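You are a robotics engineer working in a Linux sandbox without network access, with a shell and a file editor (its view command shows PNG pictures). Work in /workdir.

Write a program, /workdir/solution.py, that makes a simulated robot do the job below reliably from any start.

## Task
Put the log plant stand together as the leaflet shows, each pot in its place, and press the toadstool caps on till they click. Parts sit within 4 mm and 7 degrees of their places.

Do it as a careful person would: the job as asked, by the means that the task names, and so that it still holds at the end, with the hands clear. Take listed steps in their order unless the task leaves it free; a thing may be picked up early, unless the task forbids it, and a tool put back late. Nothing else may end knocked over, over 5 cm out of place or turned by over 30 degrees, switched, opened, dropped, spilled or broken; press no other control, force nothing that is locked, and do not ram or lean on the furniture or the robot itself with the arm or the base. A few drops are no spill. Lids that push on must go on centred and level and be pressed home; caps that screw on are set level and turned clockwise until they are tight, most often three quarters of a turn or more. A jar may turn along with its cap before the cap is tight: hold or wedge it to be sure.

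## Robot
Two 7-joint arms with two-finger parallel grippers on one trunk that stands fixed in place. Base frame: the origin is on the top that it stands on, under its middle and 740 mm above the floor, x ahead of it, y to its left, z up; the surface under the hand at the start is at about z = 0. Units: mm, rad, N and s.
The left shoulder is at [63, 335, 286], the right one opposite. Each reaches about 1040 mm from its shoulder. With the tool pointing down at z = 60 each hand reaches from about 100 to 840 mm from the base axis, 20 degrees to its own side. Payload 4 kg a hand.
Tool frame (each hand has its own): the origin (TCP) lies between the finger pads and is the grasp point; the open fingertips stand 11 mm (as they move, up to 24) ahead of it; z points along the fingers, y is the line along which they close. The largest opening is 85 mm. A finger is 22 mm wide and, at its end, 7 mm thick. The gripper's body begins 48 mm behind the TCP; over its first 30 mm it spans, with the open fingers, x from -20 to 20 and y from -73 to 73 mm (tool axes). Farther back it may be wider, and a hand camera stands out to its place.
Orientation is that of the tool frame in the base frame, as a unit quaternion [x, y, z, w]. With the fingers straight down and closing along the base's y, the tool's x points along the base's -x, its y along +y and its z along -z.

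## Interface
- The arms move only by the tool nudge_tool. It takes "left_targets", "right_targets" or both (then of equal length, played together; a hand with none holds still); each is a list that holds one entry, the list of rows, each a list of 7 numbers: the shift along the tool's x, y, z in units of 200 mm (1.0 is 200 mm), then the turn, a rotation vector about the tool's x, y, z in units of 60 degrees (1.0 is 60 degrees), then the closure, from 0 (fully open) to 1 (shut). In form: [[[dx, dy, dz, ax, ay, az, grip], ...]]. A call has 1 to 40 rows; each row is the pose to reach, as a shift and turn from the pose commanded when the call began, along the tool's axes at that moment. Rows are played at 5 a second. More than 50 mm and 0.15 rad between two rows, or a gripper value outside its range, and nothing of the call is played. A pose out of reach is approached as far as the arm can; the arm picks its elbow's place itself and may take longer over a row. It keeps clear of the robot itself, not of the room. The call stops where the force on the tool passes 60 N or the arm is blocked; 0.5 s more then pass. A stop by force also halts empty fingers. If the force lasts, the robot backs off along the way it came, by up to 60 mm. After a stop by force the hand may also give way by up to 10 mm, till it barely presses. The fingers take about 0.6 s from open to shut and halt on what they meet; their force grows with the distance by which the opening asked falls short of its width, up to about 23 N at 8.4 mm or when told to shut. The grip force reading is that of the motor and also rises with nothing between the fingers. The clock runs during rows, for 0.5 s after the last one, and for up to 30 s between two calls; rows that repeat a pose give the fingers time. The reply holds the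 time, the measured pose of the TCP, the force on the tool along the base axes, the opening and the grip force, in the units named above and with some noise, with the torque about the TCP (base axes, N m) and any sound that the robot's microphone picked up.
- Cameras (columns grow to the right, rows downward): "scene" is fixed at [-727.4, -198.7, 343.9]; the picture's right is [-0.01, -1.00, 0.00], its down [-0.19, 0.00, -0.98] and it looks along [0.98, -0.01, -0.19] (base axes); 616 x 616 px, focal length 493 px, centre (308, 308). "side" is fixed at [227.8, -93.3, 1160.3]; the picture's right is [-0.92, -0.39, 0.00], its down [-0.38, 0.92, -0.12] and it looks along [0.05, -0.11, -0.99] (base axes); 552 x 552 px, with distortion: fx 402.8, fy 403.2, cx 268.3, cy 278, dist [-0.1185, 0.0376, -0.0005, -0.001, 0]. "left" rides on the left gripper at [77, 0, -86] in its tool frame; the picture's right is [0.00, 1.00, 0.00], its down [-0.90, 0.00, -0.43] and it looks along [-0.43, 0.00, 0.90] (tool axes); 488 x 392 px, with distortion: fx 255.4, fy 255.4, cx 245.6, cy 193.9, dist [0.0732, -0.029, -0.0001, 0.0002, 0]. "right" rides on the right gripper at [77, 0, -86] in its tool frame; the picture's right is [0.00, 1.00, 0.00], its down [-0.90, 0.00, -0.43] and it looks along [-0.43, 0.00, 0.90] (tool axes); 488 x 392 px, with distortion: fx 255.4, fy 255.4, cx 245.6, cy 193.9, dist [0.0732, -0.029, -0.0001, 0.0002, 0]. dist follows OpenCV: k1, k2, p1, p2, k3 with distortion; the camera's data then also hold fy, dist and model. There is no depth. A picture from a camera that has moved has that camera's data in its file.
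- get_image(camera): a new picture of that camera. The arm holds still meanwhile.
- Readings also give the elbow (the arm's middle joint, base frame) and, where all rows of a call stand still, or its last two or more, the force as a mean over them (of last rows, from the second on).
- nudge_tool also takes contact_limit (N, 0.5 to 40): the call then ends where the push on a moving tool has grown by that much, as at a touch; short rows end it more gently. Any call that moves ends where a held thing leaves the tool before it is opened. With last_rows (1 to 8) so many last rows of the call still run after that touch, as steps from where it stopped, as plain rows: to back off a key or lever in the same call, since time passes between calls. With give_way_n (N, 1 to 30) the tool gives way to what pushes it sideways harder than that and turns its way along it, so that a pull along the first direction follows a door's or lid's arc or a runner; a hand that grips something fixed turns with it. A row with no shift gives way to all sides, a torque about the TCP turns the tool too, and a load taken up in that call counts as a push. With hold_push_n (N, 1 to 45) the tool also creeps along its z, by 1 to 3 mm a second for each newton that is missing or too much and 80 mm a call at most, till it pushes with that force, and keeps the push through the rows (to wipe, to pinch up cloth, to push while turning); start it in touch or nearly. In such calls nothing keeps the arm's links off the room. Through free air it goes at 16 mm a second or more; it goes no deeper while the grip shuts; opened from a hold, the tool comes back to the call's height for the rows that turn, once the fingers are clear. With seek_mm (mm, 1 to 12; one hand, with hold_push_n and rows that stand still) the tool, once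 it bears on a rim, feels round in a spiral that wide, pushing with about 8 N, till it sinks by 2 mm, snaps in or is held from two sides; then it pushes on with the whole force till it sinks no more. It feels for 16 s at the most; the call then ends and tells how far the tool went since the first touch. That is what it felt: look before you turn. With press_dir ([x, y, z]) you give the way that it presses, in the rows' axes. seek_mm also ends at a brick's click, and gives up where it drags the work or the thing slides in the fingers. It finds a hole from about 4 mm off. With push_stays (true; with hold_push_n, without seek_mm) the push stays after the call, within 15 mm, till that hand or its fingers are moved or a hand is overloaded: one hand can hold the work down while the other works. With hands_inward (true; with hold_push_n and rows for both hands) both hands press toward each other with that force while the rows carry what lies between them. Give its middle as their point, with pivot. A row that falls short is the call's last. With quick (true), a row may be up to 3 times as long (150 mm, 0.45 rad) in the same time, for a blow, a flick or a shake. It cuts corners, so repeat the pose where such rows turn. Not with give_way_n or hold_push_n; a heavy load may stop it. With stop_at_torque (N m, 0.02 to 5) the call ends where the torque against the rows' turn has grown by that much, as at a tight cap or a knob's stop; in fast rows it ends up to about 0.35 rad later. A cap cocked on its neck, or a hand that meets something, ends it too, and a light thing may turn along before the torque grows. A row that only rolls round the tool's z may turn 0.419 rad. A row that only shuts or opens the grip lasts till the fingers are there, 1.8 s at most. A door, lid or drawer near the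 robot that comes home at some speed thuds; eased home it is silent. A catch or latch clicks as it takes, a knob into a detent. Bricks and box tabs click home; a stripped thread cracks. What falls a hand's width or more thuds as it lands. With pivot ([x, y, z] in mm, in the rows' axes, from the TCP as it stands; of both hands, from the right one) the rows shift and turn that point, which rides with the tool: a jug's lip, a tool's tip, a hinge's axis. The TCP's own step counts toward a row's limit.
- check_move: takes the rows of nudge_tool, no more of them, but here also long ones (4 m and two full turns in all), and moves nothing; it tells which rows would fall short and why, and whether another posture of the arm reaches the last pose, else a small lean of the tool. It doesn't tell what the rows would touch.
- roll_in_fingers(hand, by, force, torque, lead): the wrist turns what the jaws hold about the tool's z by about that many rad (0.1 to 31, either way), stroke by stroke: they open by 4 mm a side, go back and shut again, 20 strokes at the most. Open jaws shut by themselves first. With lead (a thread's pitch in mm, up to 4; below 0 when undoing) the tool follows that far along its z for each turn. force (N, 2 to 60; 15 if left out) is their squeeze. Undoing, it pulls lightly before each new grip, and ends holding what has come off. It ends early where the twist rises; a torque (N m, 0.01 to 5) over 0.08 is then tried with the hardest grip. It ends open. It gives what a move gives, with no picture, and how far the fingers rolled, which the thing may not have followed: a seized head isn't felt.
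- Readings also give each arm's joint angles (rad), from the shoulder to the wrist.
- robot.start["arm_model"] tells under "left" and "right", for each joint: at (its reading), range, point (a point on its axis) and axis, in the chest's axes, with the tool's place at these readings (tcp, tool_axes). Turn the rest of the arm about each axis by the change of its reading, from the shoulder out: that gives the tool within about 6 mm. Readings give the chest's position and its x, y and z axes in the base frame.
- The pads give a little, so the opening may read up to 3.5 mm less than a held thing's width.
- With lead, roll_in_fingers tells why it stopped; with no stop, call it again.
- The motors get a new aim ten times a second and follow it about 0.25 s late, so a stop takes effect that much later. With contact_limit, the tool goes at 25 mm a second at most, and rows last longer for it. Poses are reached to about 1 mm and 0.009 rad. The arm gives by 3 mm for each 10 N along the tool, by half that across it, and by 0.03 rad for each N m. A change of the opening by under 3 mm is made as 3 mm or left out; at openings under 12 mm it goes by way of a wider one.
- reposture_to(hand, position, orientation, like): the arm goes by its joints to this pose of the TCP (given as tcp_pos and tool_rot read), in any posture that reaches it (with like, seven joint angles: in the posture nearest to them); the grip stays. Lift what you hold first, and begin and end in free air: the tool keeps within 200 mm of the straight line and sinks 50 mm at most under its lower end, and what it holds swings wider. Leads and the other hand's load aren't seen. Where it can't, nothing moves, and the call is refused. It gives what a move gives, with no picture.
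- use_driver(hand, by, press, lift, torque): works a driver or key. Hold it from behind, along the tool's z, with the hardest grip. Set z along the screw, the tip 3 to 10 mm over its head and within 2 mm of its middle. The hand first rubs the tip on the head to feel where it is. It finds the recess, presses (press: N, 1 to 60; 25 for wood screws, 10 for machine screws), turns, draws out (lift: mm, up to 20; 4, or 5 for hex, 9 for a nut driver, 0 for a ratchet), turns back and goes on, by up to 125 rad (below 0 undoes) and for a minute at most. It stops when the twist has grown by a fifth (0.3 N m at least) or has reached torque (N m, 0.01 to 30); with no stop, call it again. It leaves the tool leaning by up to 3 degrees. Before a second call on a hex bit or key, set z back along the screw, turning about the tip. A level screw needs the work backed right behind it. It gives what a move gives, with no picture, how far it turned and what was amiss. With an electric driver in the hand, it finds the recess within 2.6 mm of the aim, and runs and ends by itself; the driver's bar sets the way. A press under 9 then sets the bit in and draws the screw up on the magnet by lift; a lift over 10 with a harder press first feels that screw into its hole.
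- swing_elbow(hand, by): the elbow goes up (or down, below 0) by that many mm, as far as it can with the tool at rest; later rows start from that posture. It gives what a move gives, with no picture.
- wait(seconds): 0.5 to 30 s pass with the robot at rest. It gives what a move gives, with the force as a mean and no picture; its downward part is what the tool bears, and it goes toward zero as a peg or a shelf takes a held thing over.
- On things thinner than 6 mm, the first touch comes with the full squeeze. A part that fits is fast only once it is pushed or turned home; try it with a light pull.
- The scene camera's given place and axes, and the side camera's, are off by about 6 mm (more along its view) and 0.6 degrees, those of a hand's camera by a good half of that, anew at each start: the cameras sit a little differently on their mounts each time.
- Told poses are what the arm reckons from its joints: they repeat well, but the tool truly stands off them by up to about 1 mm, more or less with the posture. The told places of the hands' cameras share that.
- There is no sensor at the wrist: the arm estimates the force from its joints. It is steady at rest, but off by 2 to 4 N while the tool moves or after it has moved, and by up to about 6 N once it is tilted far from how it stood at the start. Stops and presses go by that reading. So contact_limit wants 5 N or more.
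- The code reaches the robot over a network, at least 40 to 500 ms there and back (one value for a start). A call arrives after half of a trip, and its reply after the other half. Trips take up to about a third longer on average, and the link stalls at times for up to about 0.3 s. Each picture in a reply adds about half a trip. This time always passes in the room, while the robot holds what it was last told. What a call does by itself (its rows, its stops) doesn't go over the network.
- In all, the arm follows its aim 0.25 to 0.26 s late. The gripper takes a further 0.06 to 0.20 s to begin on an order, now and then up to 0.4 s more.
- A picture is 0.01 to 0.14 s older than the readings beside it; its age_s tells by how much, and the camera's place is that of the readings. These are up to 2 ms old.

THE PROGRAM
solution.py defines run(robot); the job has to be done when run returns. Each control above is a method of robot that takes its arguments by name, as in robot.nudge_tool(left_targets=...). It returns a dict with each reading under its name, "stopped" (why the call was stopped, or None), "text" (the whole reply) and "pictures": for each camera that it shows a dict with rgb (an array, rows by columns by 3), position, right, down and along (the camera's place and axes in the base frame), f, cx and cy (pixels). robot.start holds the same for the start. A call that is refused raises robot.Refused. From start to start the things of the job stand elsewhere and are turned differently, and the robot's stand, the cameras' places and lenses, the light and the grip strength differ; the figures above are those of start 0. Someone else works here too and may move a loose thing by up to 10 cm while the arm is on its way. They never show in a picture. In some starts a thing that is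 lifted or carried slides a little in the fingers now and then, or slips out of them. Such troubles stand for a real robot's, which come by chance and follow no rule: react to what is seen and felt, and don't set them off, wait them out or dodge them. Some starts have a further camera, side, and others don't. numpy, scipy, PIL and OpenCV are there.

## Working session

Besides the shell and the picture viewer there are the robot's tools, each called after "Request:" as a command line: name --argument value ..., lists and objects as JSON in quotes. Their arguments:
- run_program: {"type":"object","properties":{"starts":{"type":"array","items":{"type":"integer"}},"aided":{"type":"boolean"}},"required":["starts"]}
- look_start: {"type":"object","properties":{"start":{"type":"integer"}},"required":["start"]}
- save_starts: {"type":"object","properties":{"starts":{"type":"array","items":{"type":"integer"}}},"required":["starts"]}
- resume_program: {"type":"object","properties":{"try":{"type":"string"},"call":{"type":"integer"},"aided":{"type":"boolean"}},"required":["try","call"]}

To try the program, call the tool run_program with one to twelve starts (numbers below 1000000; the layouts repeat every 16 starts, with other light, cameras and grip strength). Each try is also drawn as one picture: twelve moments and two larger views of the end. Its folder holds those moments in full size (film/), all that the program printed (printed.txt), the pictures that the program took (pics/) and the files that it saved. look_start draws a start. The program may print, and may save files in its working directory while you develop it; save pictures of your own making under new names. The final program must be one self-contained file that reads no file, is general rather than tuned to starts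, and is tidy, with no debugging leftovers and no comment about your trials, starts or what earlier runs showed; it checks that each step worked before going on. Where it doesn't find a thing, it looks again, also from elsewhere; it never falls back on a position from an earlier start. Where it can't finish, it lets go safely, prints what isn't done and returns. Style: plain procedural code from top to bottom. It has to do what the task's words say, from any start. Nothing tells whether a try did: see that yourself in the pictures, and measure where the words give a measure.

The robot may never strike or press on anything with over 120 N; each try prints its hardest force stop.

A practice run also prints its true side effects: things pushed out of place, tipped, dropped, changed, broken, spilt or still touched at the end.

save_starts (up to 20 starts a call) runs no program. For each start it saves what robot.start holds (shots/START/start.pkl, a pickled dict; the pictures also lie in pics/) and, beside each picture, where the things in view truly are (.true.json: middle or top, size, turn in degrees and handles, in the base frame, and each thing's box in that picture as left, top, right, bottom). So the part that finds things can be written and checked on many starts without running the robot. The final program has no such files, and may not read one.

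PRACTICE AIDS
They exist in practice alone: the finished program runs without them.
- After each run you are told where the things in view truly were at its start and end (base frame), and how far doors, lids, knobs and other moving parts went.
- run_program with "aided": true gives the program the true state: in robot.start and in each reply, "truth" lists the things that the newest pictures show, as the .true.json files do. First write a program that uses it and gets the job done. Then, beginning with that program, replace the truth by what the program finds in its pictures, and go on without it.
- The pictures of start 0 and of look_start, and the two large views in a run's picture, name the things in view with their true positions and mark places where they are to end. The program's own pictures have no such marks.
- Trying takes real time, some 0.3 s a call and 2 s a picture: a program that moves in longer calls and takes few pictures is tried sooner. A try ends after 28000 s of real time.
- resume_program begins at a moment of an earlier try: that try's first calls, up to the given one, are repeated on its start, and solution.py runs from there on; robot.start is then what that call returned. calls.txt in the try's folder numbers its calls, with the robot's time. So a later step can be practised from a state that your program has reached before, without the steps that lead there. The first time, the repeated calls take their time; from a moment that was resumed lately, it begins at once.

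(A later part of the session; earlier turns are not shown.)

```bash
cd /workdir; cat src/p2_move.py src/p3a_view.py
```

```text
# ---------------------------------------------------------------- moving

class Setback(Exception):
    """A step did not go as planned; the text says how."""


def take_readings(job, reply):
    for hand, arm in job.arms.items():
        arm.q = np.array(reply[hand + "_joint angles"])
        arm.position = np.array(reply[hand + "_tcp_pos"])
        arm.rot = Rotation.from_quat(reply[hand + "_tool_rot"]).as_matrix()
        arm.force = np.array(reply[hand + "_ft_force"])
        arm.gap = reply[hand + "_finger_gap"]
    return listen(job, reply)


def listen(job, reply):
    job.clicks += any(line.startswith("heard") and "snap" in line for line in reply["text"].splitlines())
    return reply


def rows_to(arm, position, tool, closure, step=40.0):
    shift = arm.aim_rot.T @ (position - arm.aim)
    turn = Rotation.from_matrix(arm.aim_rot.T @ tool).as_rotvec()
    count = int(min(40, np.ceil(max(1, np.linalg.norm(shift) / step, np.linalg.norm(turn) / 0.12))))
    return [[*map(float, np.append(shift / 200, turn / np.radians(60)) * k / count), closure] for k in range(1, count + 1)]


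def slide(job, arm, position=None, tool=None, closure=None, step=40.0, dwell=0, **options):
    """Moves the tool in a straight line. With options the robot may end it elsewhere."""
    position = arm.aim if position is None else position
    tool = arm.aim_rot if tool is None else tool
    arm.closure = arm.closure if closure is None else float(closure)
    rows = rows_to(arm, position, tool, arm.closure, step)
    rows += [rows[-1]] * min(dwell, 40 - len(rows))
    reply = take_readings(job, job.robot.nudge_tool(**{arm.hand + "_targets": [rows]}, **options))
    ended_elsewhere = reply["stopped"] or "out of reach" in reply["text"] or "hold_push_n" in options
    arm.aim, arm.aim_rot = (arm.position, arm.rot) if ended_elsewhere else (position, tool)
    return reply


def move(job, arm, position, tool=None, leeway=4, **options):
    """A straight move that has to arrive, with whatever the hand holds."""
    reply = slide(job, arm, position, tool, **options)
    if has_lost(arm) or "left the tool" in reply["text"] or np.linalg.norm(arm.position - position) > leeway:
        raise Setback(reply["stopped"] or "the %s hand did not get where it was sent" % arm.hand)


def rise(job, arm):
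    move(job, arm, np.append(arm.aim[:2], max(arm.clear_z, arm.aim[2])), leeway=10)


def has_lost(arm):
    return arm.held is not None and arm.gap < SHAPES[arm.held.kind]["width"] / 3


def closure_for(gap):
    return float(np.clip(1 - gap / 85, 0, 1))


def between(a, b, step):
    return a + np.linspace(0, 1, 3 + int(np.abs(b - a).sum() / step))[:, None] * (b - a)


def get_on(free, a, b):
    """The last free posture on each of the straight ways from a to b, and whether that is the way's end."""
    a, b = np.broadcast_arrays(np.atleast_2d(a), b)
    count = np.ceil(np.abs(b - a).sum(1) / 0.06) + 1
    done, going = np.zeros(len(a)), np.arange(len(a))
    while len(going):
        shares = np.minimum((done[going, None] + np.arange(1, 13)) / count[going, None], 1)
        q = a[going, None] + shares[..., None] * (b - a)[going, None]
        steps = np.cumprod(free(q.reshape(-1, 7)).reshape(-1, 12), 1).sum(1)
        done[going] += steps
        going = going[(steps == 12) & (done[going] < count[going])]
    return a + np.minimum(done / count, 1)[:, None] * (b - a), done >= count


def find_path(job, arm, goal, alone=False):
    """Postures from the present one to the goal, between which the arm can go straight by its joints.

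    Routes are grown from both ends till they meet: first upward, then ever farther afield and less upright.
    The elbow stays up, as the robot takes other postures than those asked for where it is not.
    A part is carried over the bench."""
    balls = hand_balls(arm.gap, arm.held)
    ends = np.array([arm.q, goal])
    tcp, tool, _, _ = forward(arm, ends)
    end_gaps = np.minimum(clearance(job, arm, ends, balls, alone), TRAVEL_MARGIN)
    if end_gaps[1] < -3:
        return None
    least_down, least_up = np.minimum([0.72, 0.4], np.min(bearing(arm, ends), 1) - 0.05)
    least_in = min(130, from_bench_edge(job, tcp).min() - 25)

    def free(q):
        from_ends = np.abs(q[:, None] - ends).max(-1)
        needed = np.minimum((end_gaps - 3 + 40 * from_ends).min(1), TRAVEL_MARGIN)
        down, up = bearing(arm, q)
        untried = np.all([joint_distance(q, bump) > 0.4 * joint_distance(arm.q, bump).clip(0, 2) for bump in arm.bumps], 0)
        over_bench = arm.held is None or from_bench_edge(job, forward(arm, q)[0]) > least_in
        return (clearance(job, arm, q, balls, alone) >= needed) & (down >= least_down) & (up >= least_up) & untried & over_bench

    if get_on(free, *ends)[1][0]:
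        return [goal]
    trees = [[[end]] for end in ends]
    for turn in range(70):
        side = turn % 2
        own, others = (np.array([route[-1] for route in tree]) for tree in (trees[side], trees[1 - side]))
        if turn < 2:
            aims = follow(arm, own[[0] * 4], tcp[side] + np.outer([40, 80, 130, 190], UP), tool[side], 6)[0]
        else:
            a, b = (heads[job.random.integers(len(heads), size=12)] for heads in (own, others))
            aims = job.random.normal(a + job.random.random((12, 1)) * (b - a), min(0.08 * turn, 1))
            least_down, least_in = least_down - 0.15 * (turn > 5), least_in - 10 * (turn > 40)
        aims = np.clip(aims, arm.low + 0.08, arm.high - 0.08)
        starts = joint_distance(aims[:, None], own).argmin(1)
        grown, arrived = get_on(free, own[starts], aims)
        grown = np.where(arrived[:, None], grown, 0.7 * grown + 0.3 * own[starts])
        meets = joint_distance(grown[:, None], others).argmin(1)
        answers, met = get_on(free, others[meets], grown)
        routes = [trees[side][i] + [q] + trees[1 - side][k][::-1] for i, q, k in zip(starts[met], grown[met], meets[met])]
        if routes:
            route = min(routes, key=lambda route: joint_distance(np.array(route[1:]), route[:-1]).sum())
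            return shortened(free, shortened(free, route[::1 if side else -1])[::-1])[1:]
        trees[side] += [trees[side][i] + [q] for i, q in zip(starts, grown) if joint_distance(q, own[i]) > 0.03]
        trees[1 - side] += [trees[1 - side][k] + [q] for k, q in zip(meets, answers) if joint_distance(q, others[k]) > 0.1]
    return None


def shortened(free, route):
    """The route with its corners cut."""
    stops = np.vstack([np.linspace(a, b, 4)[1:] for a, b in zip(route, route[1:])])
    short, ahead = [route[0]], 0
    while ahead < len(stops):
        ahead += 1 + np.flatnonzero(get_on(free, short[-1], stops[ahead:])[1]).max(initial=0)
        short.append(stops[ahead - 1])
    return short


def travel(job, arm, goal, then=()):
    """Takes the arm to a posture, if there is a way. The other arm makes way for that and for the postures that follow."""
    for _ in range(3):
        path = find_path(job, arm, goal, alone=True)
        if path is None:
            break
        way = np.vstack([between(a, b, 0.5) for a, b in zip([arm.q] + path, path)] + list(then))
        make_way(job, arm, way)
        gaps = arms_apart(arm, way, hand_balls(arm.gap, arm.held), other_arm(job, arm))
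        if gaps.min() < 55:
            path = find_path(job, arm, goal) if gaps[-1] > 20 else None
        if path is None:
            break
        if run_path(job, arm, path):
            return True
    return False


def reposture(job, arm, q):
    """Sends the arm to a posture; gives the reply, or None if the robot finds no way there."""
    tcp, tool = (a[0] for a in forward(arm, q)[:2])
    try:
        reply = job.robot.reposture_to(hand=arm.hand, position=tcp.tolist(), like=q.tolist(),
                                       orientation=Rotation.from_matrix(tool).as_quat().tolist())
    except job.robot.Refused:
        return None
    take_readings(job, reply)
    arm.aim, arm.aim_rot = (arm.position, arm.rot) if reply["stopped"] else (tcp, tool)
    return reply


def run_path(job, arm, path):
    """Takes the arm along a path in short legs; tells whether the robot kept to it. From a bump it goes back."""
    arm.clear_z, leg = 0.0, job.random.uniform(0.6, 0.75)
    for a, b in zip([arm.q] + path, path):
        for q in np.linspace(a, b, 2 + int(np.abs(b - a).max() / leg))[1:]:
            before, reply = arm.q, reposture(job, arm, q)
            if reply is None:
                return False
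            if has_lost(arm) or "left the tool" in reply["text"]:
                raise Setback("the part left the %s hand" % arm.hand)
            if reply["stopped"]:
                arm.bumps.append(arm.q)
                reposture(job, arm, before)
                raise Setback(reply["stopped"])
            if np.abs(arm.q - q).max() > 0.6 or np.linalg.norm(np.diff(forward(arm, [arm.q, q])[2][:, 3], axis=0)) > 45:
                return False
    return True


def joint_distance(a, b):
    return np.linalg.norm((a - b) * JOINT_WEIGHTS, axis=-1)


def make_way(job, arm, way):
    """Moves the idle arm aside if it would hamper the other in these postures."""
    idle = other_arm(job, arm)
    busy, radii = arm_balls(arm, way, hand_balls(arm.gap, arm.held))
    balls = hand_balls(idle.gap, idle.held)

    def room_left(q):
        centres = arm_balls(idle, q, balls)
        return np.min([ball_gap(*centres, one[None], radii) for one in busy], 0)

    now = room_left(idle.q)[0]
    if now > 65:
        return
    side, yaw, reach = (a.ravel() for a in np.meshgrid(np.radians(np.arange(0, 360, 20)), YAWS[::6], [260, 380]))
    positions = idle.shoulder * [1, 1, 0] + np.column_stack([reach * np.cos(side), reach * np.sin(side), 0 * side + 380])
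    q = postures(idle, positions, tool_down(side + yaw), np.radians([0, -30, 30]))[0]
    q = q[np.argsort(joint_distance(q, idle.q))][:900]
    q = q[(clearance(job, idle, q, balls) > TRAVEL_MARGIN) & (joint_room(idle, q) > 0.25)]
    gaps = room_left(q)
    cost = joint_distance(q, idle.q) - np.minimum(gaps, 160) / 50 + np.maximum(70 - gaps, 0) / 4
    cost += 5 * (idle.held is not None) * (from_bench_edge(job, forward(idle, q)[0]) < 150)
    for i in np.argsort(cost)[:12:3]:
        path = find_path(job, idle, q[i]) if gaps[i] > now + 5 else None
        if path is not None and run_path(job, idle, path):
            break


def bring_camera(job, arms, spot, tools, height):
    """Brings a hand's camera to the handiest of these views: of a spot, from a height, with the tool so turned."""
    sights = tools @ FREE_SIGHT
    eyes = spot + sights * ((height - spot[2]) / sights[:, 2])[:, None]
    shares = np.linspace(0.1, 0.9, 12)[:, None]
    lines = spot + shares[..., None] * (eyes - spot)
    in_view = np.all(np.minimum(to_room(job, lines), to_robot(job, lines)) > 40 * shares, 0)
    eyes, tools = eyes[in_view], tools[in_view]
    options = []
    for arm in arms:
        q, _ = postures(arm, eyes - tools @ CAMERA_AT, tools)
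        q = q[np.argsort(joint_distance(q, arm.q))][:400]
        if len(q):
            gaps = clearance(job, arm, q, hand_balls(arm.gap, arm.held), alone=True)
            cost = joint_distance(q, arm.q) + 3 * np.maximum(0.3 - joint_room(arm, q), 0) - np.minimum(gaps, 40) / 40
            options += [(cost[i] + 5 * (arm.held is not None), arm, q[i]) for i in np.flatnonzero(gaps > 15)]
    for _, arm, goal in sorted(options, key=lambda option: option[0])[:12:4]:
        if travel(job, arm, goal):
            return arm
    return None


# ---------------------------------------------------------------- pictures

def make_view(picture):
    view = SimpleNamespace(
        rgb=picture["rgb"], told_eye=np.array(picture["position"], float),
        told_axes=np.column_stack([picture["right"], picture["down"], picture["along"]]),
        focal=np.array([picture["f"], picture.get("fy") or picture["f"]]), centre=np.array([picture["cx"], picture["cy"]]),
        dist=np.zeros(5) if picture.get("dist") is None else np.array(picture["dist"]))
    return remount(view, np.zeros(6))


def look(job, camera):
    view = make_view(listen(job, job.robot.get_image(camera=camera))["pictures"][camera])
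    view.hand = camera if camera in HANDS else None
    if view.hand:
        arm = job.arms[camera]
        view.told_eye = arm.position + arm.rot @ CAMERA_AT
        develop(remount(view, arm.mount), arm.white)
    mask_robot(job, view)
    return view


def remount(view, mount):
    """Corrects the camera's told place by a shift and a turn along its own axes."""
    view.eye = view.told_eye + view.told_axes @ mount[:3]
    view.axes = view.told_axes @ Rotation.from_rotvec(mount[3:]).as_matrix()
    return view


def project(view, points):
    """The pixels that show these points; points behind the camera land outside the picture."""
    seen = (points - view.eye) @ view.axes
    depth = np.maximum(seen[..., 2], np.hypot(seen[..., 0], seen[..., 1]) / 1.5 + 1e-6)
    x, y = seen[..., 0] / depth, seen[..., 1] / depth
    k1, k2, p1, p2, k3 = view.dist
    r2 = x * x + y * y
    gain = 1 + r2 * (k1 + r2 * (k2 + r2 * k3))
    return np.stack([x * gain + 2 * p1 * x * y + p2 * (r2 + 2 * x * x),
                     y * gain + 2 * p2 * x * y + p1 * (r2 + 2 * y * y)], -1) * view.focal + view.centre


def pick(image, pixels):
    """The image's values between its pixels; zero outside of it."""
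    flat = pixels.reshape(-1, 2).astype(np.float32)
    padded = np.vstack([flat, np.zeros((-len(flat) % 256 or 256, 2), np.float32)]).reshape(-1, 256, 2)
    values = cv2.remap(image, padded, None, cv2.INTER_LINEAR)
    return values.reshape(-1, *image.shape[2:])[:len(flat)].reshape(pixels.shape[:-1] + image.shape[2:])


def blurred(image, width):
    return cv2.GaussianBlur(np.float32(image), (0, 0), width)


def table_colour(views):
    """The colour that the table top has in this camera: the commonest light one, paler than the wood."""
    rgb = np.vstack([blurred(view.rgb, 1.5)[::4, ::4].reshape(-1, 3) for view in views])
    rgb = rgb[rgb.mean(1) > 0.6 * np.percentile(rgb.mean(1), 90)]
    chroma = chroma_of(rgb) / (rgb.mean(1, keepdims=True) + 8)
    middle = np.percentile(chroma, 35, 0)
    for reach in (0.15, 0.12, 0.06):
        alike = np.abs(chroma - middle).max(1) < reach
        middle = np.median(chroma[alike], 0)
    return np.median(rgb[alike], 0)


def chroma_of(rgb):
    return np.stack([rgb[..., 0] - rgb[..., 1], (rgb[..., 0] + rgb[..., 1]) / 2 - rgb[..., 2]], -1)


def develop(view, white):
    """Adds maps to a view: how well each pixel fits each colour, its edges, and its woody warmth."""
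    rgb = blurred(view.rgb, 0.8) / np.float32(white)
    light, chroma = rgb.mean(-1) + 0.06, chroma_of(rgb)
    red, yellow = np.moveaxis(chroma / light[..., None], -1, 0)
    level = np.log(light)
    bleaching = 0.085 * np.clip(level, -0.7, 0.5)
    view.colours = np.empty((len(COLOURS), *light.shape), np.uint8)
    for i, (name, (hue, least, most, darkest, brightest)) in enumerate(COLOURS.items()):
        c, s = np.float32(np.cos(np.radians(hue))), np.float32(np.sin(np.radians(hue)))
        along, across = red * c + yellow * s + (most < 0.2) * bleaching, yellow * c - red * s
        nearest = np.clip(along, least, most)
        spread = 0.012 + 0.005 / light + (0.25 if name in ("leaf", "moss", "soil") else 0.08) * np.abs(nearest)
        off = (np.hypot(along - nearest, across) / spread) ** 2 + ((level - np.clip(level, darkest, brightest)) / 0.4) ** 2
        view.colours[i] = (120 if name == "white" else 200) * np.exp(-off / 2) + 0.5
    layers = np.dstack([light, 2.5 * chroma])
    local = blurred(light, 3)[..., None] * 8
    gx, gy = cv2.Sobel(layers, -1, 1, 0) / local, cv2.Sobel(layers, -1, 0, 1) / local
    tensor = np.dstack([(gx * gx).sum(-1), (gx * gy).sum(-1), (gy * gy).sum(-1)])
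    view.edges = tensor / (blurred(np.sqrt(tensor[..., 0] + tensor[..., 2]), 4)[..., None] + 0.03) ** 2
    view.warmth = rgb[..., 0] - rgb[..., 2]
    return view


def vote(fits):
    """Values of a colour map as votes for that colour, from -1 to 1."""
    return np.float32(fits) / 100 - 1


def blot(view, mask, points):
    """Clears the mask where the body that these points span shows."""
    if ((points - view.eye) @ view.axes[:, 2]).max() > 5:
        cv2.fillConvexPoly(mask, cv2.convexHull(np.int32(np.round(project(view, points)))), 0)


def blot_balls(view, mask, centres, radii):
    for centre, radius in zip(centres, radii):
        span = np.linalg.norm(centre - view.eye)
        sight = (centre - view.eye) / span
        if span > radius + 5 and sight @ view.axes[:, 2] > 0.62 - radius / span:
            blot(view, mask, centre + circle(sight, radius * span / np.sqrt(span ** 2 - radius ** 2), 12))


def hull_of(part, margin=0.0):
    shape = SHAPES[part.kind]
    rim = part.foot + circle(part.axis, shape["radius"] + margin, 14)
    return np.vstack([rim, rim + shape["height"] * part.axis])


def mask_robot(job, view):
    """Notes which pixels are free of the arms, of what they hold and of the mast."""
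    view.free = np.ones(view.rgb.shape[:2], np.float32)
    for arm in job.arms.values():
        balls = hand_balls(arm.gap, arm.held)
        centres, radii = link_balls(forward(arm, arm.q)[2])
        blot_balls(view, view.free, centres[0], radii - 4)
        blot_balls(view, view.free, arm.shoulder * [1, 1, 0] + np.arange(30, 290, 40)[:, None] * UP, [50] * 7)
        blot_balls(view, view.free, arm.position + balls[:, :3] @ arm.rot.T, balls[:, 3] + 3)
    blot(view, view.free, np.vstack([50 * ring(14), 50 * ring(14) + 72 * UP]))
    blot(view, view.free, np.mgrid[-128:76:15j, -29:29:7j, 90:106:2j].reshape(3, -1).T)
    rise = np.arange(0, 760, 20)[:, None]
    blot_balls(view, view.free, [-5, 0, 95] + rise * [-0.25, 0, 1], [22] * len(rise))


def mask_of(job, view, behind=None):
    """The pixels that are free of the robot, the leaflet and the known parts; or only of those in front of a part."""
    mask = view.free.copy()
    face = [(x, y, z) for x in np.linspace(-218, 218, 9) for y, z in ((-106, 0), (-28, 136), (52, 272), (100, 0))]
    if behind is None:
        blot(view, mask, on_table(job.leaflet, np.array(face)[:, :2], np.array(face)[:, 2]))
    for part in job.parts:
        if behind is None or hides(part, middle_of(behind), view.eye):
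            blot(view, mask, hull_of(part, 1.0))
    return mask


def hides(part, point, eye):
    return np.linalg.norm(middle_of(part) - eye) < np.linalg.norm(point - eye) and to_part(point, part) > 0
```

```bash
cd /workdir; cat src/p3b_model.py src/p3c_room.py src/p3d_parts.py
```

```text
# ---------------------------------------------------------------- how the parts look

def make_model(profile):
    """Points on a part's faces and rims, its profile's slopes, and a mask of its inside by radius and height."""
    corners = np.array([(0, 0)] + [corner[:2] for corner in profile], float)
    runs = np.diff(corners, axis=0)
    normals = unit(runs[:, ::-1] * [1, -1])
    faces, rims, slopes = [], [], []
    for i, (_, _, colour) in enumerate(profile):
        length = np.linalg.norm(runs[i])
        count = int(np.ceil(length / 2.5))
        crisp = colour not in ("soil", "leaf")
        for r, z in corners[i] + runs[i] * (np.arange(count)[:, None] + 0.5) / count:
            out = ring(max(3, int(r * 1.8)), len(faces))
            area = 2 * np.pi * r * length / count / len(out)
            patches = [(*(r * o + z * UP), *(normals[i, 0] * o + normals[i, 1] * UP), area, list(COLOURS).index(colour)) for o in out]
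            faces += patches * (6 if colour == "hole" and r < 0.7 * runs[i, 0] else 1)
            slopes += [(r, z, *normals[i])] * crisp
        r, z = corners[i + 1]
        if r > 0 and crisp:
            sharp = normals[i] @ normals[i + 1] < 0.8 or colour != profile[i + 1][2]
            rims += [(*(r * o + z * UP), *np.cross(UP, o), *(normals[i, 0] * o + normals[i, 1] * UP),
                      *(normals[i + 1, 0] * o + normals[i + 1, 1] * UP), sharp) for o in ring(int(r * 2.5))]
    solid = cv2.fillPoly(np.zeros((500, 130), np.uint8), [np.int32(corners * 4)], 1)
    solid = cv2.erode(solid, np.ones((5, 5), np.uint8)) * (np.arange(500) > 2)[:, None]
    faces = np.random.default_rng(0).permutation(np.array(faces))
    return SimpleNamespace(faces=faces, rims=np.array(rims), slopes=np.array(slopes), solid=np.float32(solid))


def ring(count, phase=0.0):
    angles = phase + np.arange(count) * 2 * np.pi / count
    return np.column_stack([np.cos(angles), np.sin(angles), 0 * angles])


def frames_of(axes):
    """Rotations whose third columns are these axes."""
    first = unit(np.cross(axes, np.where(np.abs(axes[..., 2:]) > 0.7, [0.0, 1.0, 0.0], UP)))
    return np.stack([first, np.cross(axes, first), axes], -1)


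def in_sight(model, points, eye):
    """Which of these points of a part the part itself doesn't hide from the eye; all in the part's frame."""
    way = points[:, None] + unit(eye - points)[:, None] * np.geomspace(1.5, 60, 14)[:, None]
    return pick(model.solid, 4 * np.stack([np.hypot(way[..., 0], way[..., 1]), way[..., 2]], -1)).max(1) < 0.5


def outlines(model, eye):
    """Points on the edges that a part shows to the eye, and the way that each edge runs; in the part's frame."""
    r, z, out, up = model.slopes.T
    cosine = (out * r - up * (eye[2] - z)) / (out * np.hypot(*eye[:2]) + 1e-9)
    below, above = (np.sum(model.rims[:, k:k + 3] * (eye - model.rims[:, :3]), 1) > 0 for k in (6, 9))
    edges = [model.rims[(below != above) | (below & (model.rims[:, 12] > 0)), :6]]
    for sign in (1, -1):
        angle = np.arctan2(eye[1], eye[0]) + sign * np.arccos(np.clip(cosine, -1, 1))
        points = np.column_stack([r * np.cos(angle), r * np.sin(angle), z])
        normals = np.column_stack([out * np.cos(angle), out * np.sin(angle), up])
        edges.append(np.hstack([points, unit(np.cross(normals, eye - points))])[np.abs(cosine) < 1])
    edges = np.vstack(edges)
    edges = edges[in_sight(model, edges[:, :3], eye)]
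    return edges[:, :3], edges[:, 3:]


def middle_of(part):
    return part.foot + part.axis * SHAPES[part.kind]["height"] / 2


def in_the_clear(job, view, mask, points):
    """Which of these points neither the mask nor the slab hides."""
    over_slab = points + (SLAB_TOP - points[:, 2:]) / (view.eye[2] - points[:, 2:]) * (view.eye - points)
    behind_slab = (points[:, 2] < SLAB_TOP - 4) & (to_slab(job, over_slab * [1, 1, 0]) < 1)
    return (pick(mask, project(view, points)) > 0.9) & ~behind_slab


def looks_of(job, part, view, mask):
    """The edges and patches of colour that the view should show of the part, and the share of it in sight."""
    model, frame = job.models[part.kind], frames_of(part.axis)
    eye = (view.eye - part.foot) @ frame
    points, runs = outlines(model, eye)
    points, runs = part.foot + points @ frame.T, runs @ frame.T
    clear = in_the_clear(job, view, mask, points)
    runs = unit(project(view, points + runs) - project(view, points))[clear]
    faces = model.faces[:500]
    areas = faces[:, 6] * np.sum(faces[:, 3:6] * unit(eye - faces[:, :3]), 1)
    shown = np.flatnonzero(areas > 0)[:200]
    shown = shown[in_sight(model, faces[shown, :3], eye)]
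    patches = part.foot + faces[shown, :3] @ frame.T
    weights = areas[shown] / areas[shown].sum() * in_the_clear(job, view, mask, patches)
    return SimpleNamespace(view=view, points=np.vstack([points[clear], patches]), runs=runs, weights=weights,
                           colours=faces[shown, 7].astype(int), share=weights.sum(), edge_count=len(points))


def agreement(looks, middle, moves):
    """How well the picture's edges and colours agree with these looks, after each small shift and turn."""
    view, count = looks.view, len(looks.runs)
    points = looks.points + moves[:, None, :3] + np.cross(moves[:, None, 3:], looks.points - middle)
    pixels = project(view, points)
    xx, xy, yy = np.moveaxis(pick(view.edges, pixels[:, :count]), -1, 0)
    x, y = looks.runs.T
    along = np.maximum(xx * x * x + 2 * xy * x * y + yy * y * y, 0)
    edges = (np.sqrt(np.maximum(xx + yy - along, 0)) - np.sqrt(along)).sum(1) / looks.edge_count
    colours = sum(vote(pick(view.colours[c], pixels[:, count:][:, looks.colours == c])) @ looks.weights[looks.colours == c]
                  for c in np.unique(looks.colours))
    return edges, colours


def fit_part(job, part, views, masks, freedom, rounds=6):
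    """The pose near the part's own that best fits the views; freedom's rows are its likely shifts and turns."""
    part = make_part(part.kind, part.foot, part.axis)
    freedom = np.array(freedom, float)
    moved = np.zeros(len(freedom))
    for reach in list(np.geomspace(1.2, 0.15 / np.abs(freedom[:, :3]).max(), rounds)) + [0]:
        looks = [looks_of(job, part, view, mask) for view, mask in zip(views, masks)]
        looks = [one for one in looks if one.share > 0.25]
        part.seen = sum(one.share for one in looks)
        part.edges = part.colours = 0.0
        if not looks:
            break
        tries = job.random.normal(0, reach, (50 * len(freedom) + 20 if reach else 1, len(freedom)))
        tries[0] = 0
        middle = middle_of(part)
        edges, colours = np.sum([agreement(one, middle, tries @ freedom) for one in looks], 0) / part.seen
        best = np.argmax(edges + colours - 0.02 * np.sum((moved + tries) ** 2, 1))
        moved += tries[best]
        shift, turn = np.split(tries[best] @ freedom, 2)
        part.axis = Rotation.from_rotvec(turn).apply(part.axis)
        part.foot = middle + shift - part.axis * SHAPES[part.kind]["height"] / 2
        part.edges, part.colours = edges[best], colours[best]
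    part.merit = part.edges + part.colours
    return part


def on_the_flat(spread):
    return spread * np.eye(6)[:2]


# ---------------------------------------------------------------- finding the leaflet, the wall and the slab

def search_flat(job, score, middle, spread, count, size):
    """The pose (x, y, yaw) that scores best, and its score: many are tried, and the best are varied ever less."""
    poses = np.array(middle) + np.array(spread) * job.random.uniform(-1, 1, (count, 3))
    for step, keep in zip((20, 14, 9, 6, 4, 2, 0), (120, 60, 30, 15, 8, 4, 1)):
        scores = np.concatenate([score(some.T[..., None]) for some in np.array_split(poses, len(poses) // 500 + 1)])
        best = poses[np.argsort(-scores)[:keep]]
        poses = np.vstack([best, np.repeat(best, 20, 0) + job.random.normal(0, step, (20 * keep, 3)) * [1, 1, 1 / size]])
    return best[0], scores.max()


def darkness_of(view):
    return -np.log(blurred(view.rgb[..., 2], (0.008 if view.hand else 0.012) * view.focal[0]) + 15)


def search_leaflet(job, views, middle, spread, count):
    """The leaflet's pose within this range, or None if the views don't show it."""
    across, up = (a.ravel() for a in np.meshgrid(np.arange(-202, 205, 15), np.arange(8, 305, 15)))
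    printed = np.max([dark * np.clip((1 - np.hypot((across - u) / a, (up - v) / b)) * min(a, b) / 12 + 0.5, 0, 1)
                      for u, v, a, b, dark in DRAWINGS], 0)
    maps = [np.dstack([darkness_of(view), view.free]) for view in views]

    def score(poses):
        points = np.float32(on_table(poses, np.column_stack([across, up / 2 - 100]), 0.866 * up))
        total = 0
        for view, image in zip(views, maps):
            dark, free = np.moveaxis(pick(image, project(view, points)), -1, 0)
            free = free > 0.999
            shown = free.sum(1, keepdims=True) + 1e-6
            a, b = ((v - (v * free).sum(1, keepdims=True) / shown) * free for v in (dark, printed))
            likeness = (a * b).sum(1) / np.sqrt(((a * a).sum(1) + 1) * ((b * b).sum(1) + 1))
            total += likeness * np.abs(likeness) * shown[:, 0] / len(up)
        return total

    pose, best = search_flat(job, score, middle, spread, count, 170)
    return pose if best > 0.3 else None


def find_wall(job, views):
    """The line, behind the leaflet, where the light table top meets the dark wall, and by how much it may be askew."""
    along = np.arange(-800, 800, 10.0)
    guess = np.append(on_table(job.leaflet, (0, 120))[:2], job.leaflet[2])
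    maps = [np.dstack([darkness_of(view), mask_of(job, view)]) for view in views]

    def score(poses):
        total = -np.abs(in_frame(guess, on_table(poses, (0, 0)))[:, 0]).sum(1) / 4 - 60 * np.abs(poses[2, :, 0] - guess[2])
        for view, image in zip(views, maps):
            front, back = (pick(image, project(view, on_table(poses, np.column_stack([along, 0 * along + y])))) for y in (-9, 9))
            free = np.minimum(front[..., 1], back[..., 1]) > 0.999
            total += (np.clip(back[..., 0] - front[..., 0], 0, 1.3) * free).sum(1) * (1 if view.hand else 0.5)
        return total

    pose, best = search_flat(job, score, guess, (30, 30, 0.08), 600, 600)
    return (pose, 0.01) if best > 20 else (guess, 0.05)


def slab_outline():
    """Points round the slab's pale face, and the outward way at each."""
    radius = CubicSpline(np.arange(0, 361, 10), SLAB_RADII + SLAB_RADII[:1], bc_type="periodic")
    points = radius(np.arange(144) * 2.5)[:, None] * ring(144)[:, :2]
    return points, unit(np.roll(points, -1, 0) - np.roll(points, 1, 0))[:, ::-1] * [1, -1]


def search_slab(job, views, middle, spread):
    """Roughly where the slab lies within this area; None if the views don't show it."""
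    points, outward = slab_outline()
    spots = np.vstack([points[::6] - 7 * outward[::6], points[3::6] + 14 * outward[3::6], points[::18] / 2,
                       SLAB_LEAF + 4 * ring(4)[:, :2]])
    weights = np.repeat([[1, 0], [-0.6, 0], [1, 0], [0, 2]], [24, 24, 8, 4], 0)
    maps = [np.dstack([vote(view.colours[list(COLOURS).index(name)]) * mask_of(job, view) for name in ("tan", "moss")]) for view in views]

    def score(poses):
        placed = on_table(poses, spots, SLAB_TOP)
        return sum((pick(image, project(view, placed)) * weights).sum((1, 2)) for view, image in zip(views, maps))

    pose, best = search_flat(job, score, (*middle, 0), (spread, spread, np.pi), int(spread ** 2 / 25) + 2000, 40)
    return pose if best > 22 else None


def slab_edges(view, mask, slab, reach):
    """The outline's points at which the wood's edge shows within reach, how far out, and how many are in sight."""
    points, outward = slab_outline()
    steps = np.arange(-reach - 2, reach + 2.1, 0.25)
    pixels = project(view, on_table(slab, points[:, None] + steps[:, None] * outward[:, None], SLAB_TOP))
    warmth, in_view = pick(view.warmth, pixels), pick(mask, pixels).min(1) > 0.99
    drop, steps = warmth[:, :-8] - warmth[:, 8:], steps[4:-4]
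    steepest = steps[drop.argmax(1)]
    weights = np.maximum(drop - drop.max(1, keepdims=True) / 2, 0) * (np.abs(steps - steepest[:, None]) < 2.5)
    found = in_view & (np.abs(steepest) < reach + 1) & (drop.max(1) > 0.06)
    return points[found], outward[found], (weights @ steps)[found] / weights[found].sum(1), in_view.sum()


def fit_slab(job, views, slab, doubt, calibrate=False):
    """Fits the slab's outline to the views, from a pose that may be off by doubt.

    With calibrate, the cameras' mounts are fitted too, and a small error in the arm's pose at each view.
    Gives the pose, and for each view the number of points in sight and the share of them that fit."""
    masks = [mask_of(job, view) for view in views]
    spreads = np.concatenate([[doubt, doubt, doubt / 100], np.repeat([3.5, 0.0075] * 2 + [0.5, 0.0015] * len(views), 3) * calibrate])
    state = np.zeros(len(spreads))
    nudges = np.diag([0.1, 0.1, 0.001] + [0.1] * 3 + [0.001] * 3)
    for reach in np.geomspace(max(2.5 * doubt, 3), 2, 20 if calibrate else 7):
        rows, misses, fits = [np.eye(len(state))], [-state], []
        change = state * spreads
        for i, (view, mask) in enumerate(zip(views, masks)):
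            shared, own = 3 + 6 * HANDS.index(view.hand) + np.arange(6), 15 + 6 * i + np.arange(6)
            pose, mount = slab + change[:3], job.arms[view.hand].mount * (not calibrate) + change[shared] + change[own]
            points, outward, off, count = slab_edges(remount(view, mount), mask, pose, reach)
            at, across, along = (project(view, on_table(pose, points + way, SLAB_TOP)) for way in (0, outward, outward[:, ::-1] * [1, -1]))
            normal = unit(along - at)[:, ::-1] * [1, -1]
            miss = off * np.sum((across - at) * normal, 1)
            slopes = [np.sum((project(remount(view, mount + d[3:]), on_table(pose + d[:3], points, SLAB_TOP)) - at) * normal, 1) / d.sum()
                      for d in nudges]
            row = np.zeros((len(points), len(state)))
            row[:, np.concatenate([[0, 1, 2], shared, own])] = np.column_stack(slopes + slopes[3:])
            weight = 1 / (0.8 * np.hypot(1, off / (0.25 * reach)))
            rows.append(row * spreads * weight[:, None])
            misses.append(miss * weight)
            fits.append((count, np.sum(np.abs(off) < 1) / max(count, 1), np.abs(state[own]).max()))
            remount(view, mount)
        state += np.linalg.lstsq(np.vstack(rows), np.concatenate(misses), rcond=None)[0]
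    change = state * spreads
    counts, shares, strains = np.array(fits).T
    return SimpleNamespace(pose=slab + change[:3], mounts=change[3:15].reshape(2, 6), counts=counts, shares=shares, strains=strains)


# ---------------------------------------------------------------- finding the parts

def make_part(kind, foot, axis=UP, step=None):
    """A part; step is the number of the leaflet's step that it fills, or None while it is loose."""
    return SimpleNamespace(kind=kind, foot=foot, axis=axis, step=step, clicked=False, presses=0)


def foot_height(kind, axis):
    """How high the middle of a part's foot is above the surface on which the part rests with this axis."""
    radii, heights = np.array([corner[:2] for corner in SHAPES[kind]["profile"]]).T
    return np.max(radii * np.hypot(*axis[:2]) - heights * axis[2])


def rest_axes(kind, yaw=0.0):
    """The ways in which a part may come to rest."""
    tilts = np.radians(list(SHAPES[kind]["rests"]))
    return np.vstack([np.sin(tilt) * ring(16 if np.sin(tilt) > 0.1 else 1, yaw) + np.cos(tilt) * UP for tilt in tilts])


def sureness(fit):
    """A fit's merit as a share of what puts it beyond doubt."""
    rests = SHAPES[fit.kind]["rests"]
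    return fit.merit / rests[min(rests, key=lambda tilt: abs(np.cos(np.radians(tilt)) - fit.axis[2]))]


def floor_at(job, points):
    """The points on the table, or on the slab, that lie under these."""
    under = points * [1, 1, 0]
    return under + SLAB_TOP * (to_slab(job, under + UP) < 0)[..., None] * UP


def colour_votes(job, kind, views, masks, feet, axis):
    """How well the views' colours agree with a part that has its foot at each of these places."""
    faces, frame = job.models[kind].faces[:90], frames_of(axis)
    colours = faces[:, 7].astype(int)
    votes, seen = np.zeros(len(feet)), np.zeros(len(feet))
    for view, mask in zip(views, masks):
        which = np.flatnonzero(pick(mask, project(view, feet + axis * SHAPES[kind]["height"] / 2)) > 0)
        areas = np.maximum(unit(view.eye - feet[which]) @ frame @ faces[:, 3:6].T, 0) * faces[:, 6]
        pixels = project(view, feet[which, None] + faces[:, :3] @ frame.T)
        weights = areas / areas.sum(1, keepdims=True) * pick(mask, pixels)
        seen[which] += weights.sum(1)
        for c in np.unique(colours):
            votes[which] += np.sum(vote(pick(view.colours[c], pixels[:, colours == c])) * weights[:, colours == c], 1)
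    return (votes - 0.3) / (seen + 0.3)


def likely_places(job, kind, views, masks, cells, axes):
    """Parts of this kind, at the places among these cells where the colours speak for one, the likeliest first."""
    faces = job.models[kind].faces
    telling = faces[~np.isin(faces[:, 7], [list(COLOURS).index(name) for name in ("white", "hole", "soil")])]
    key = np.average(telling[:, 2], weights=telling[:, 6])
    hints = [np.dstack([vote(cv2.dilate(view.colours[np.unique(telling[:, 7]).astype(int)].max(0), np.ones((5, 5)))) * mask, mask])
             for view, mask in zip(views, masks)]
    floors = floor_at(job, cells)
    found, hinted = [], {}
    for axis in axes:
        height = round(foot_height(kind, axis) + key * axis[2], 1)
        if height not in hinted:
            hint, seen = sum(pick(image, project(view, floors + height * UP)) for view, image in zip(views, hints)).T
            hinted[height] = floors[hint > 0.4 - 0.3 * seen] + height * UP
        feet = hinted[height] - key * axis
        votes = colour_votes(job, kind, views, masks, feet, axis)
        found += [(votes[i], make_part(kind, feet[i], axis)) for i in np.argsort(-votes)[:600] if votes[i] > -0.35]
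    places = []
    for _, part in sorted(found, key=lambda one: -one[0]):
        if all(np.linalg.norm(middle_of(part) - middle_of(other)) > 1.3 * SHAPES[kind]["radius"] for other in places):
            places.append(part)
    return places


def resting_freedom(part, spread):
    """The shifts and turns that a part's pose may be off by while it rests on something."""
    if abs(part.axis[2]) > 0.99:
        return on_the_flat(spread)
    across, play = unit(np.cross(UP, part.axis)), min(spread, 4)
    return np.vstack([on_the_flat(spread), [0, 0, 0.3 * play, 0, 0, 0], [0, 0, 0, *(0.04 * spread * UP)], [0, 0, 0, *(0.02 * play * across)]])


def refit(job, part, views, freedom):
    """Fits a part to the three nearest views that show it."""
    middle = middle_of(part)
    views = [view for view in views if pick(view.free, project(view, middle[None]))[0] > 0.9] or views[:1]
    views = sorted(views, key=lambda view: np.linalg.norm(view.eye - middle))[:6]
    masks = [mask_of(job, view, part) for view in views]
    best = np.argsort([pick(mask, project(view, middle[None]))[0] < 0.9 for view, mask in zip(views, masks)], kind="stable")[:3]
    return fit_part(job, part, [views[i] for i in best], [masks[i] for i in best], freedom)


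def best_pose(job, part, views):
    """Fits a loose part as it is, and takes another log, or way of resting or leaning, where that is clearly better."""
    part = refit(job, part, views, resting_freedom(part, 4))
    for kind in [kind for kind in LOGS if kind != part.kind and part.kind in LOGS]:
        other = refit(job, make_part(kind, part.foot, part.axis), views, resting_freedom(part, 4))
        part = other if other.edges > part.edges + 0.15 and other.seen > 0.85 * part.seen and other.colours > 0.2 else part
    first = best = part
    height, floor = SHAPES[part.kind]["height"], floor_at(job, middle_of(first))
    for axis in rest_axes(part.kind, np.arctan2(first.axis[1], first.axis[0])):
        if first.edges < 0.55 or abs(axis @ first.axis) > 0.9:
            other = make_part(part.kind, floor + foot_height(part.kind, axis) * UP - axis * [1, 1, 0] * height / 2, axis)
            other = refit(job, other, views, resting_freedom(other, 7))
            best = other if other.merit > max(best.merit, first.merit + 0.1) else best
    if best.seen > 1.5:
        leaning = refit(job, best, views, ANY_WAY * [1, 1, 1, 2, 2, 0])
        best = leaning if leaning.merit > best.merit + 0.2 and leaning.axis @ best.axis < 0.985 else best
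    return best
```

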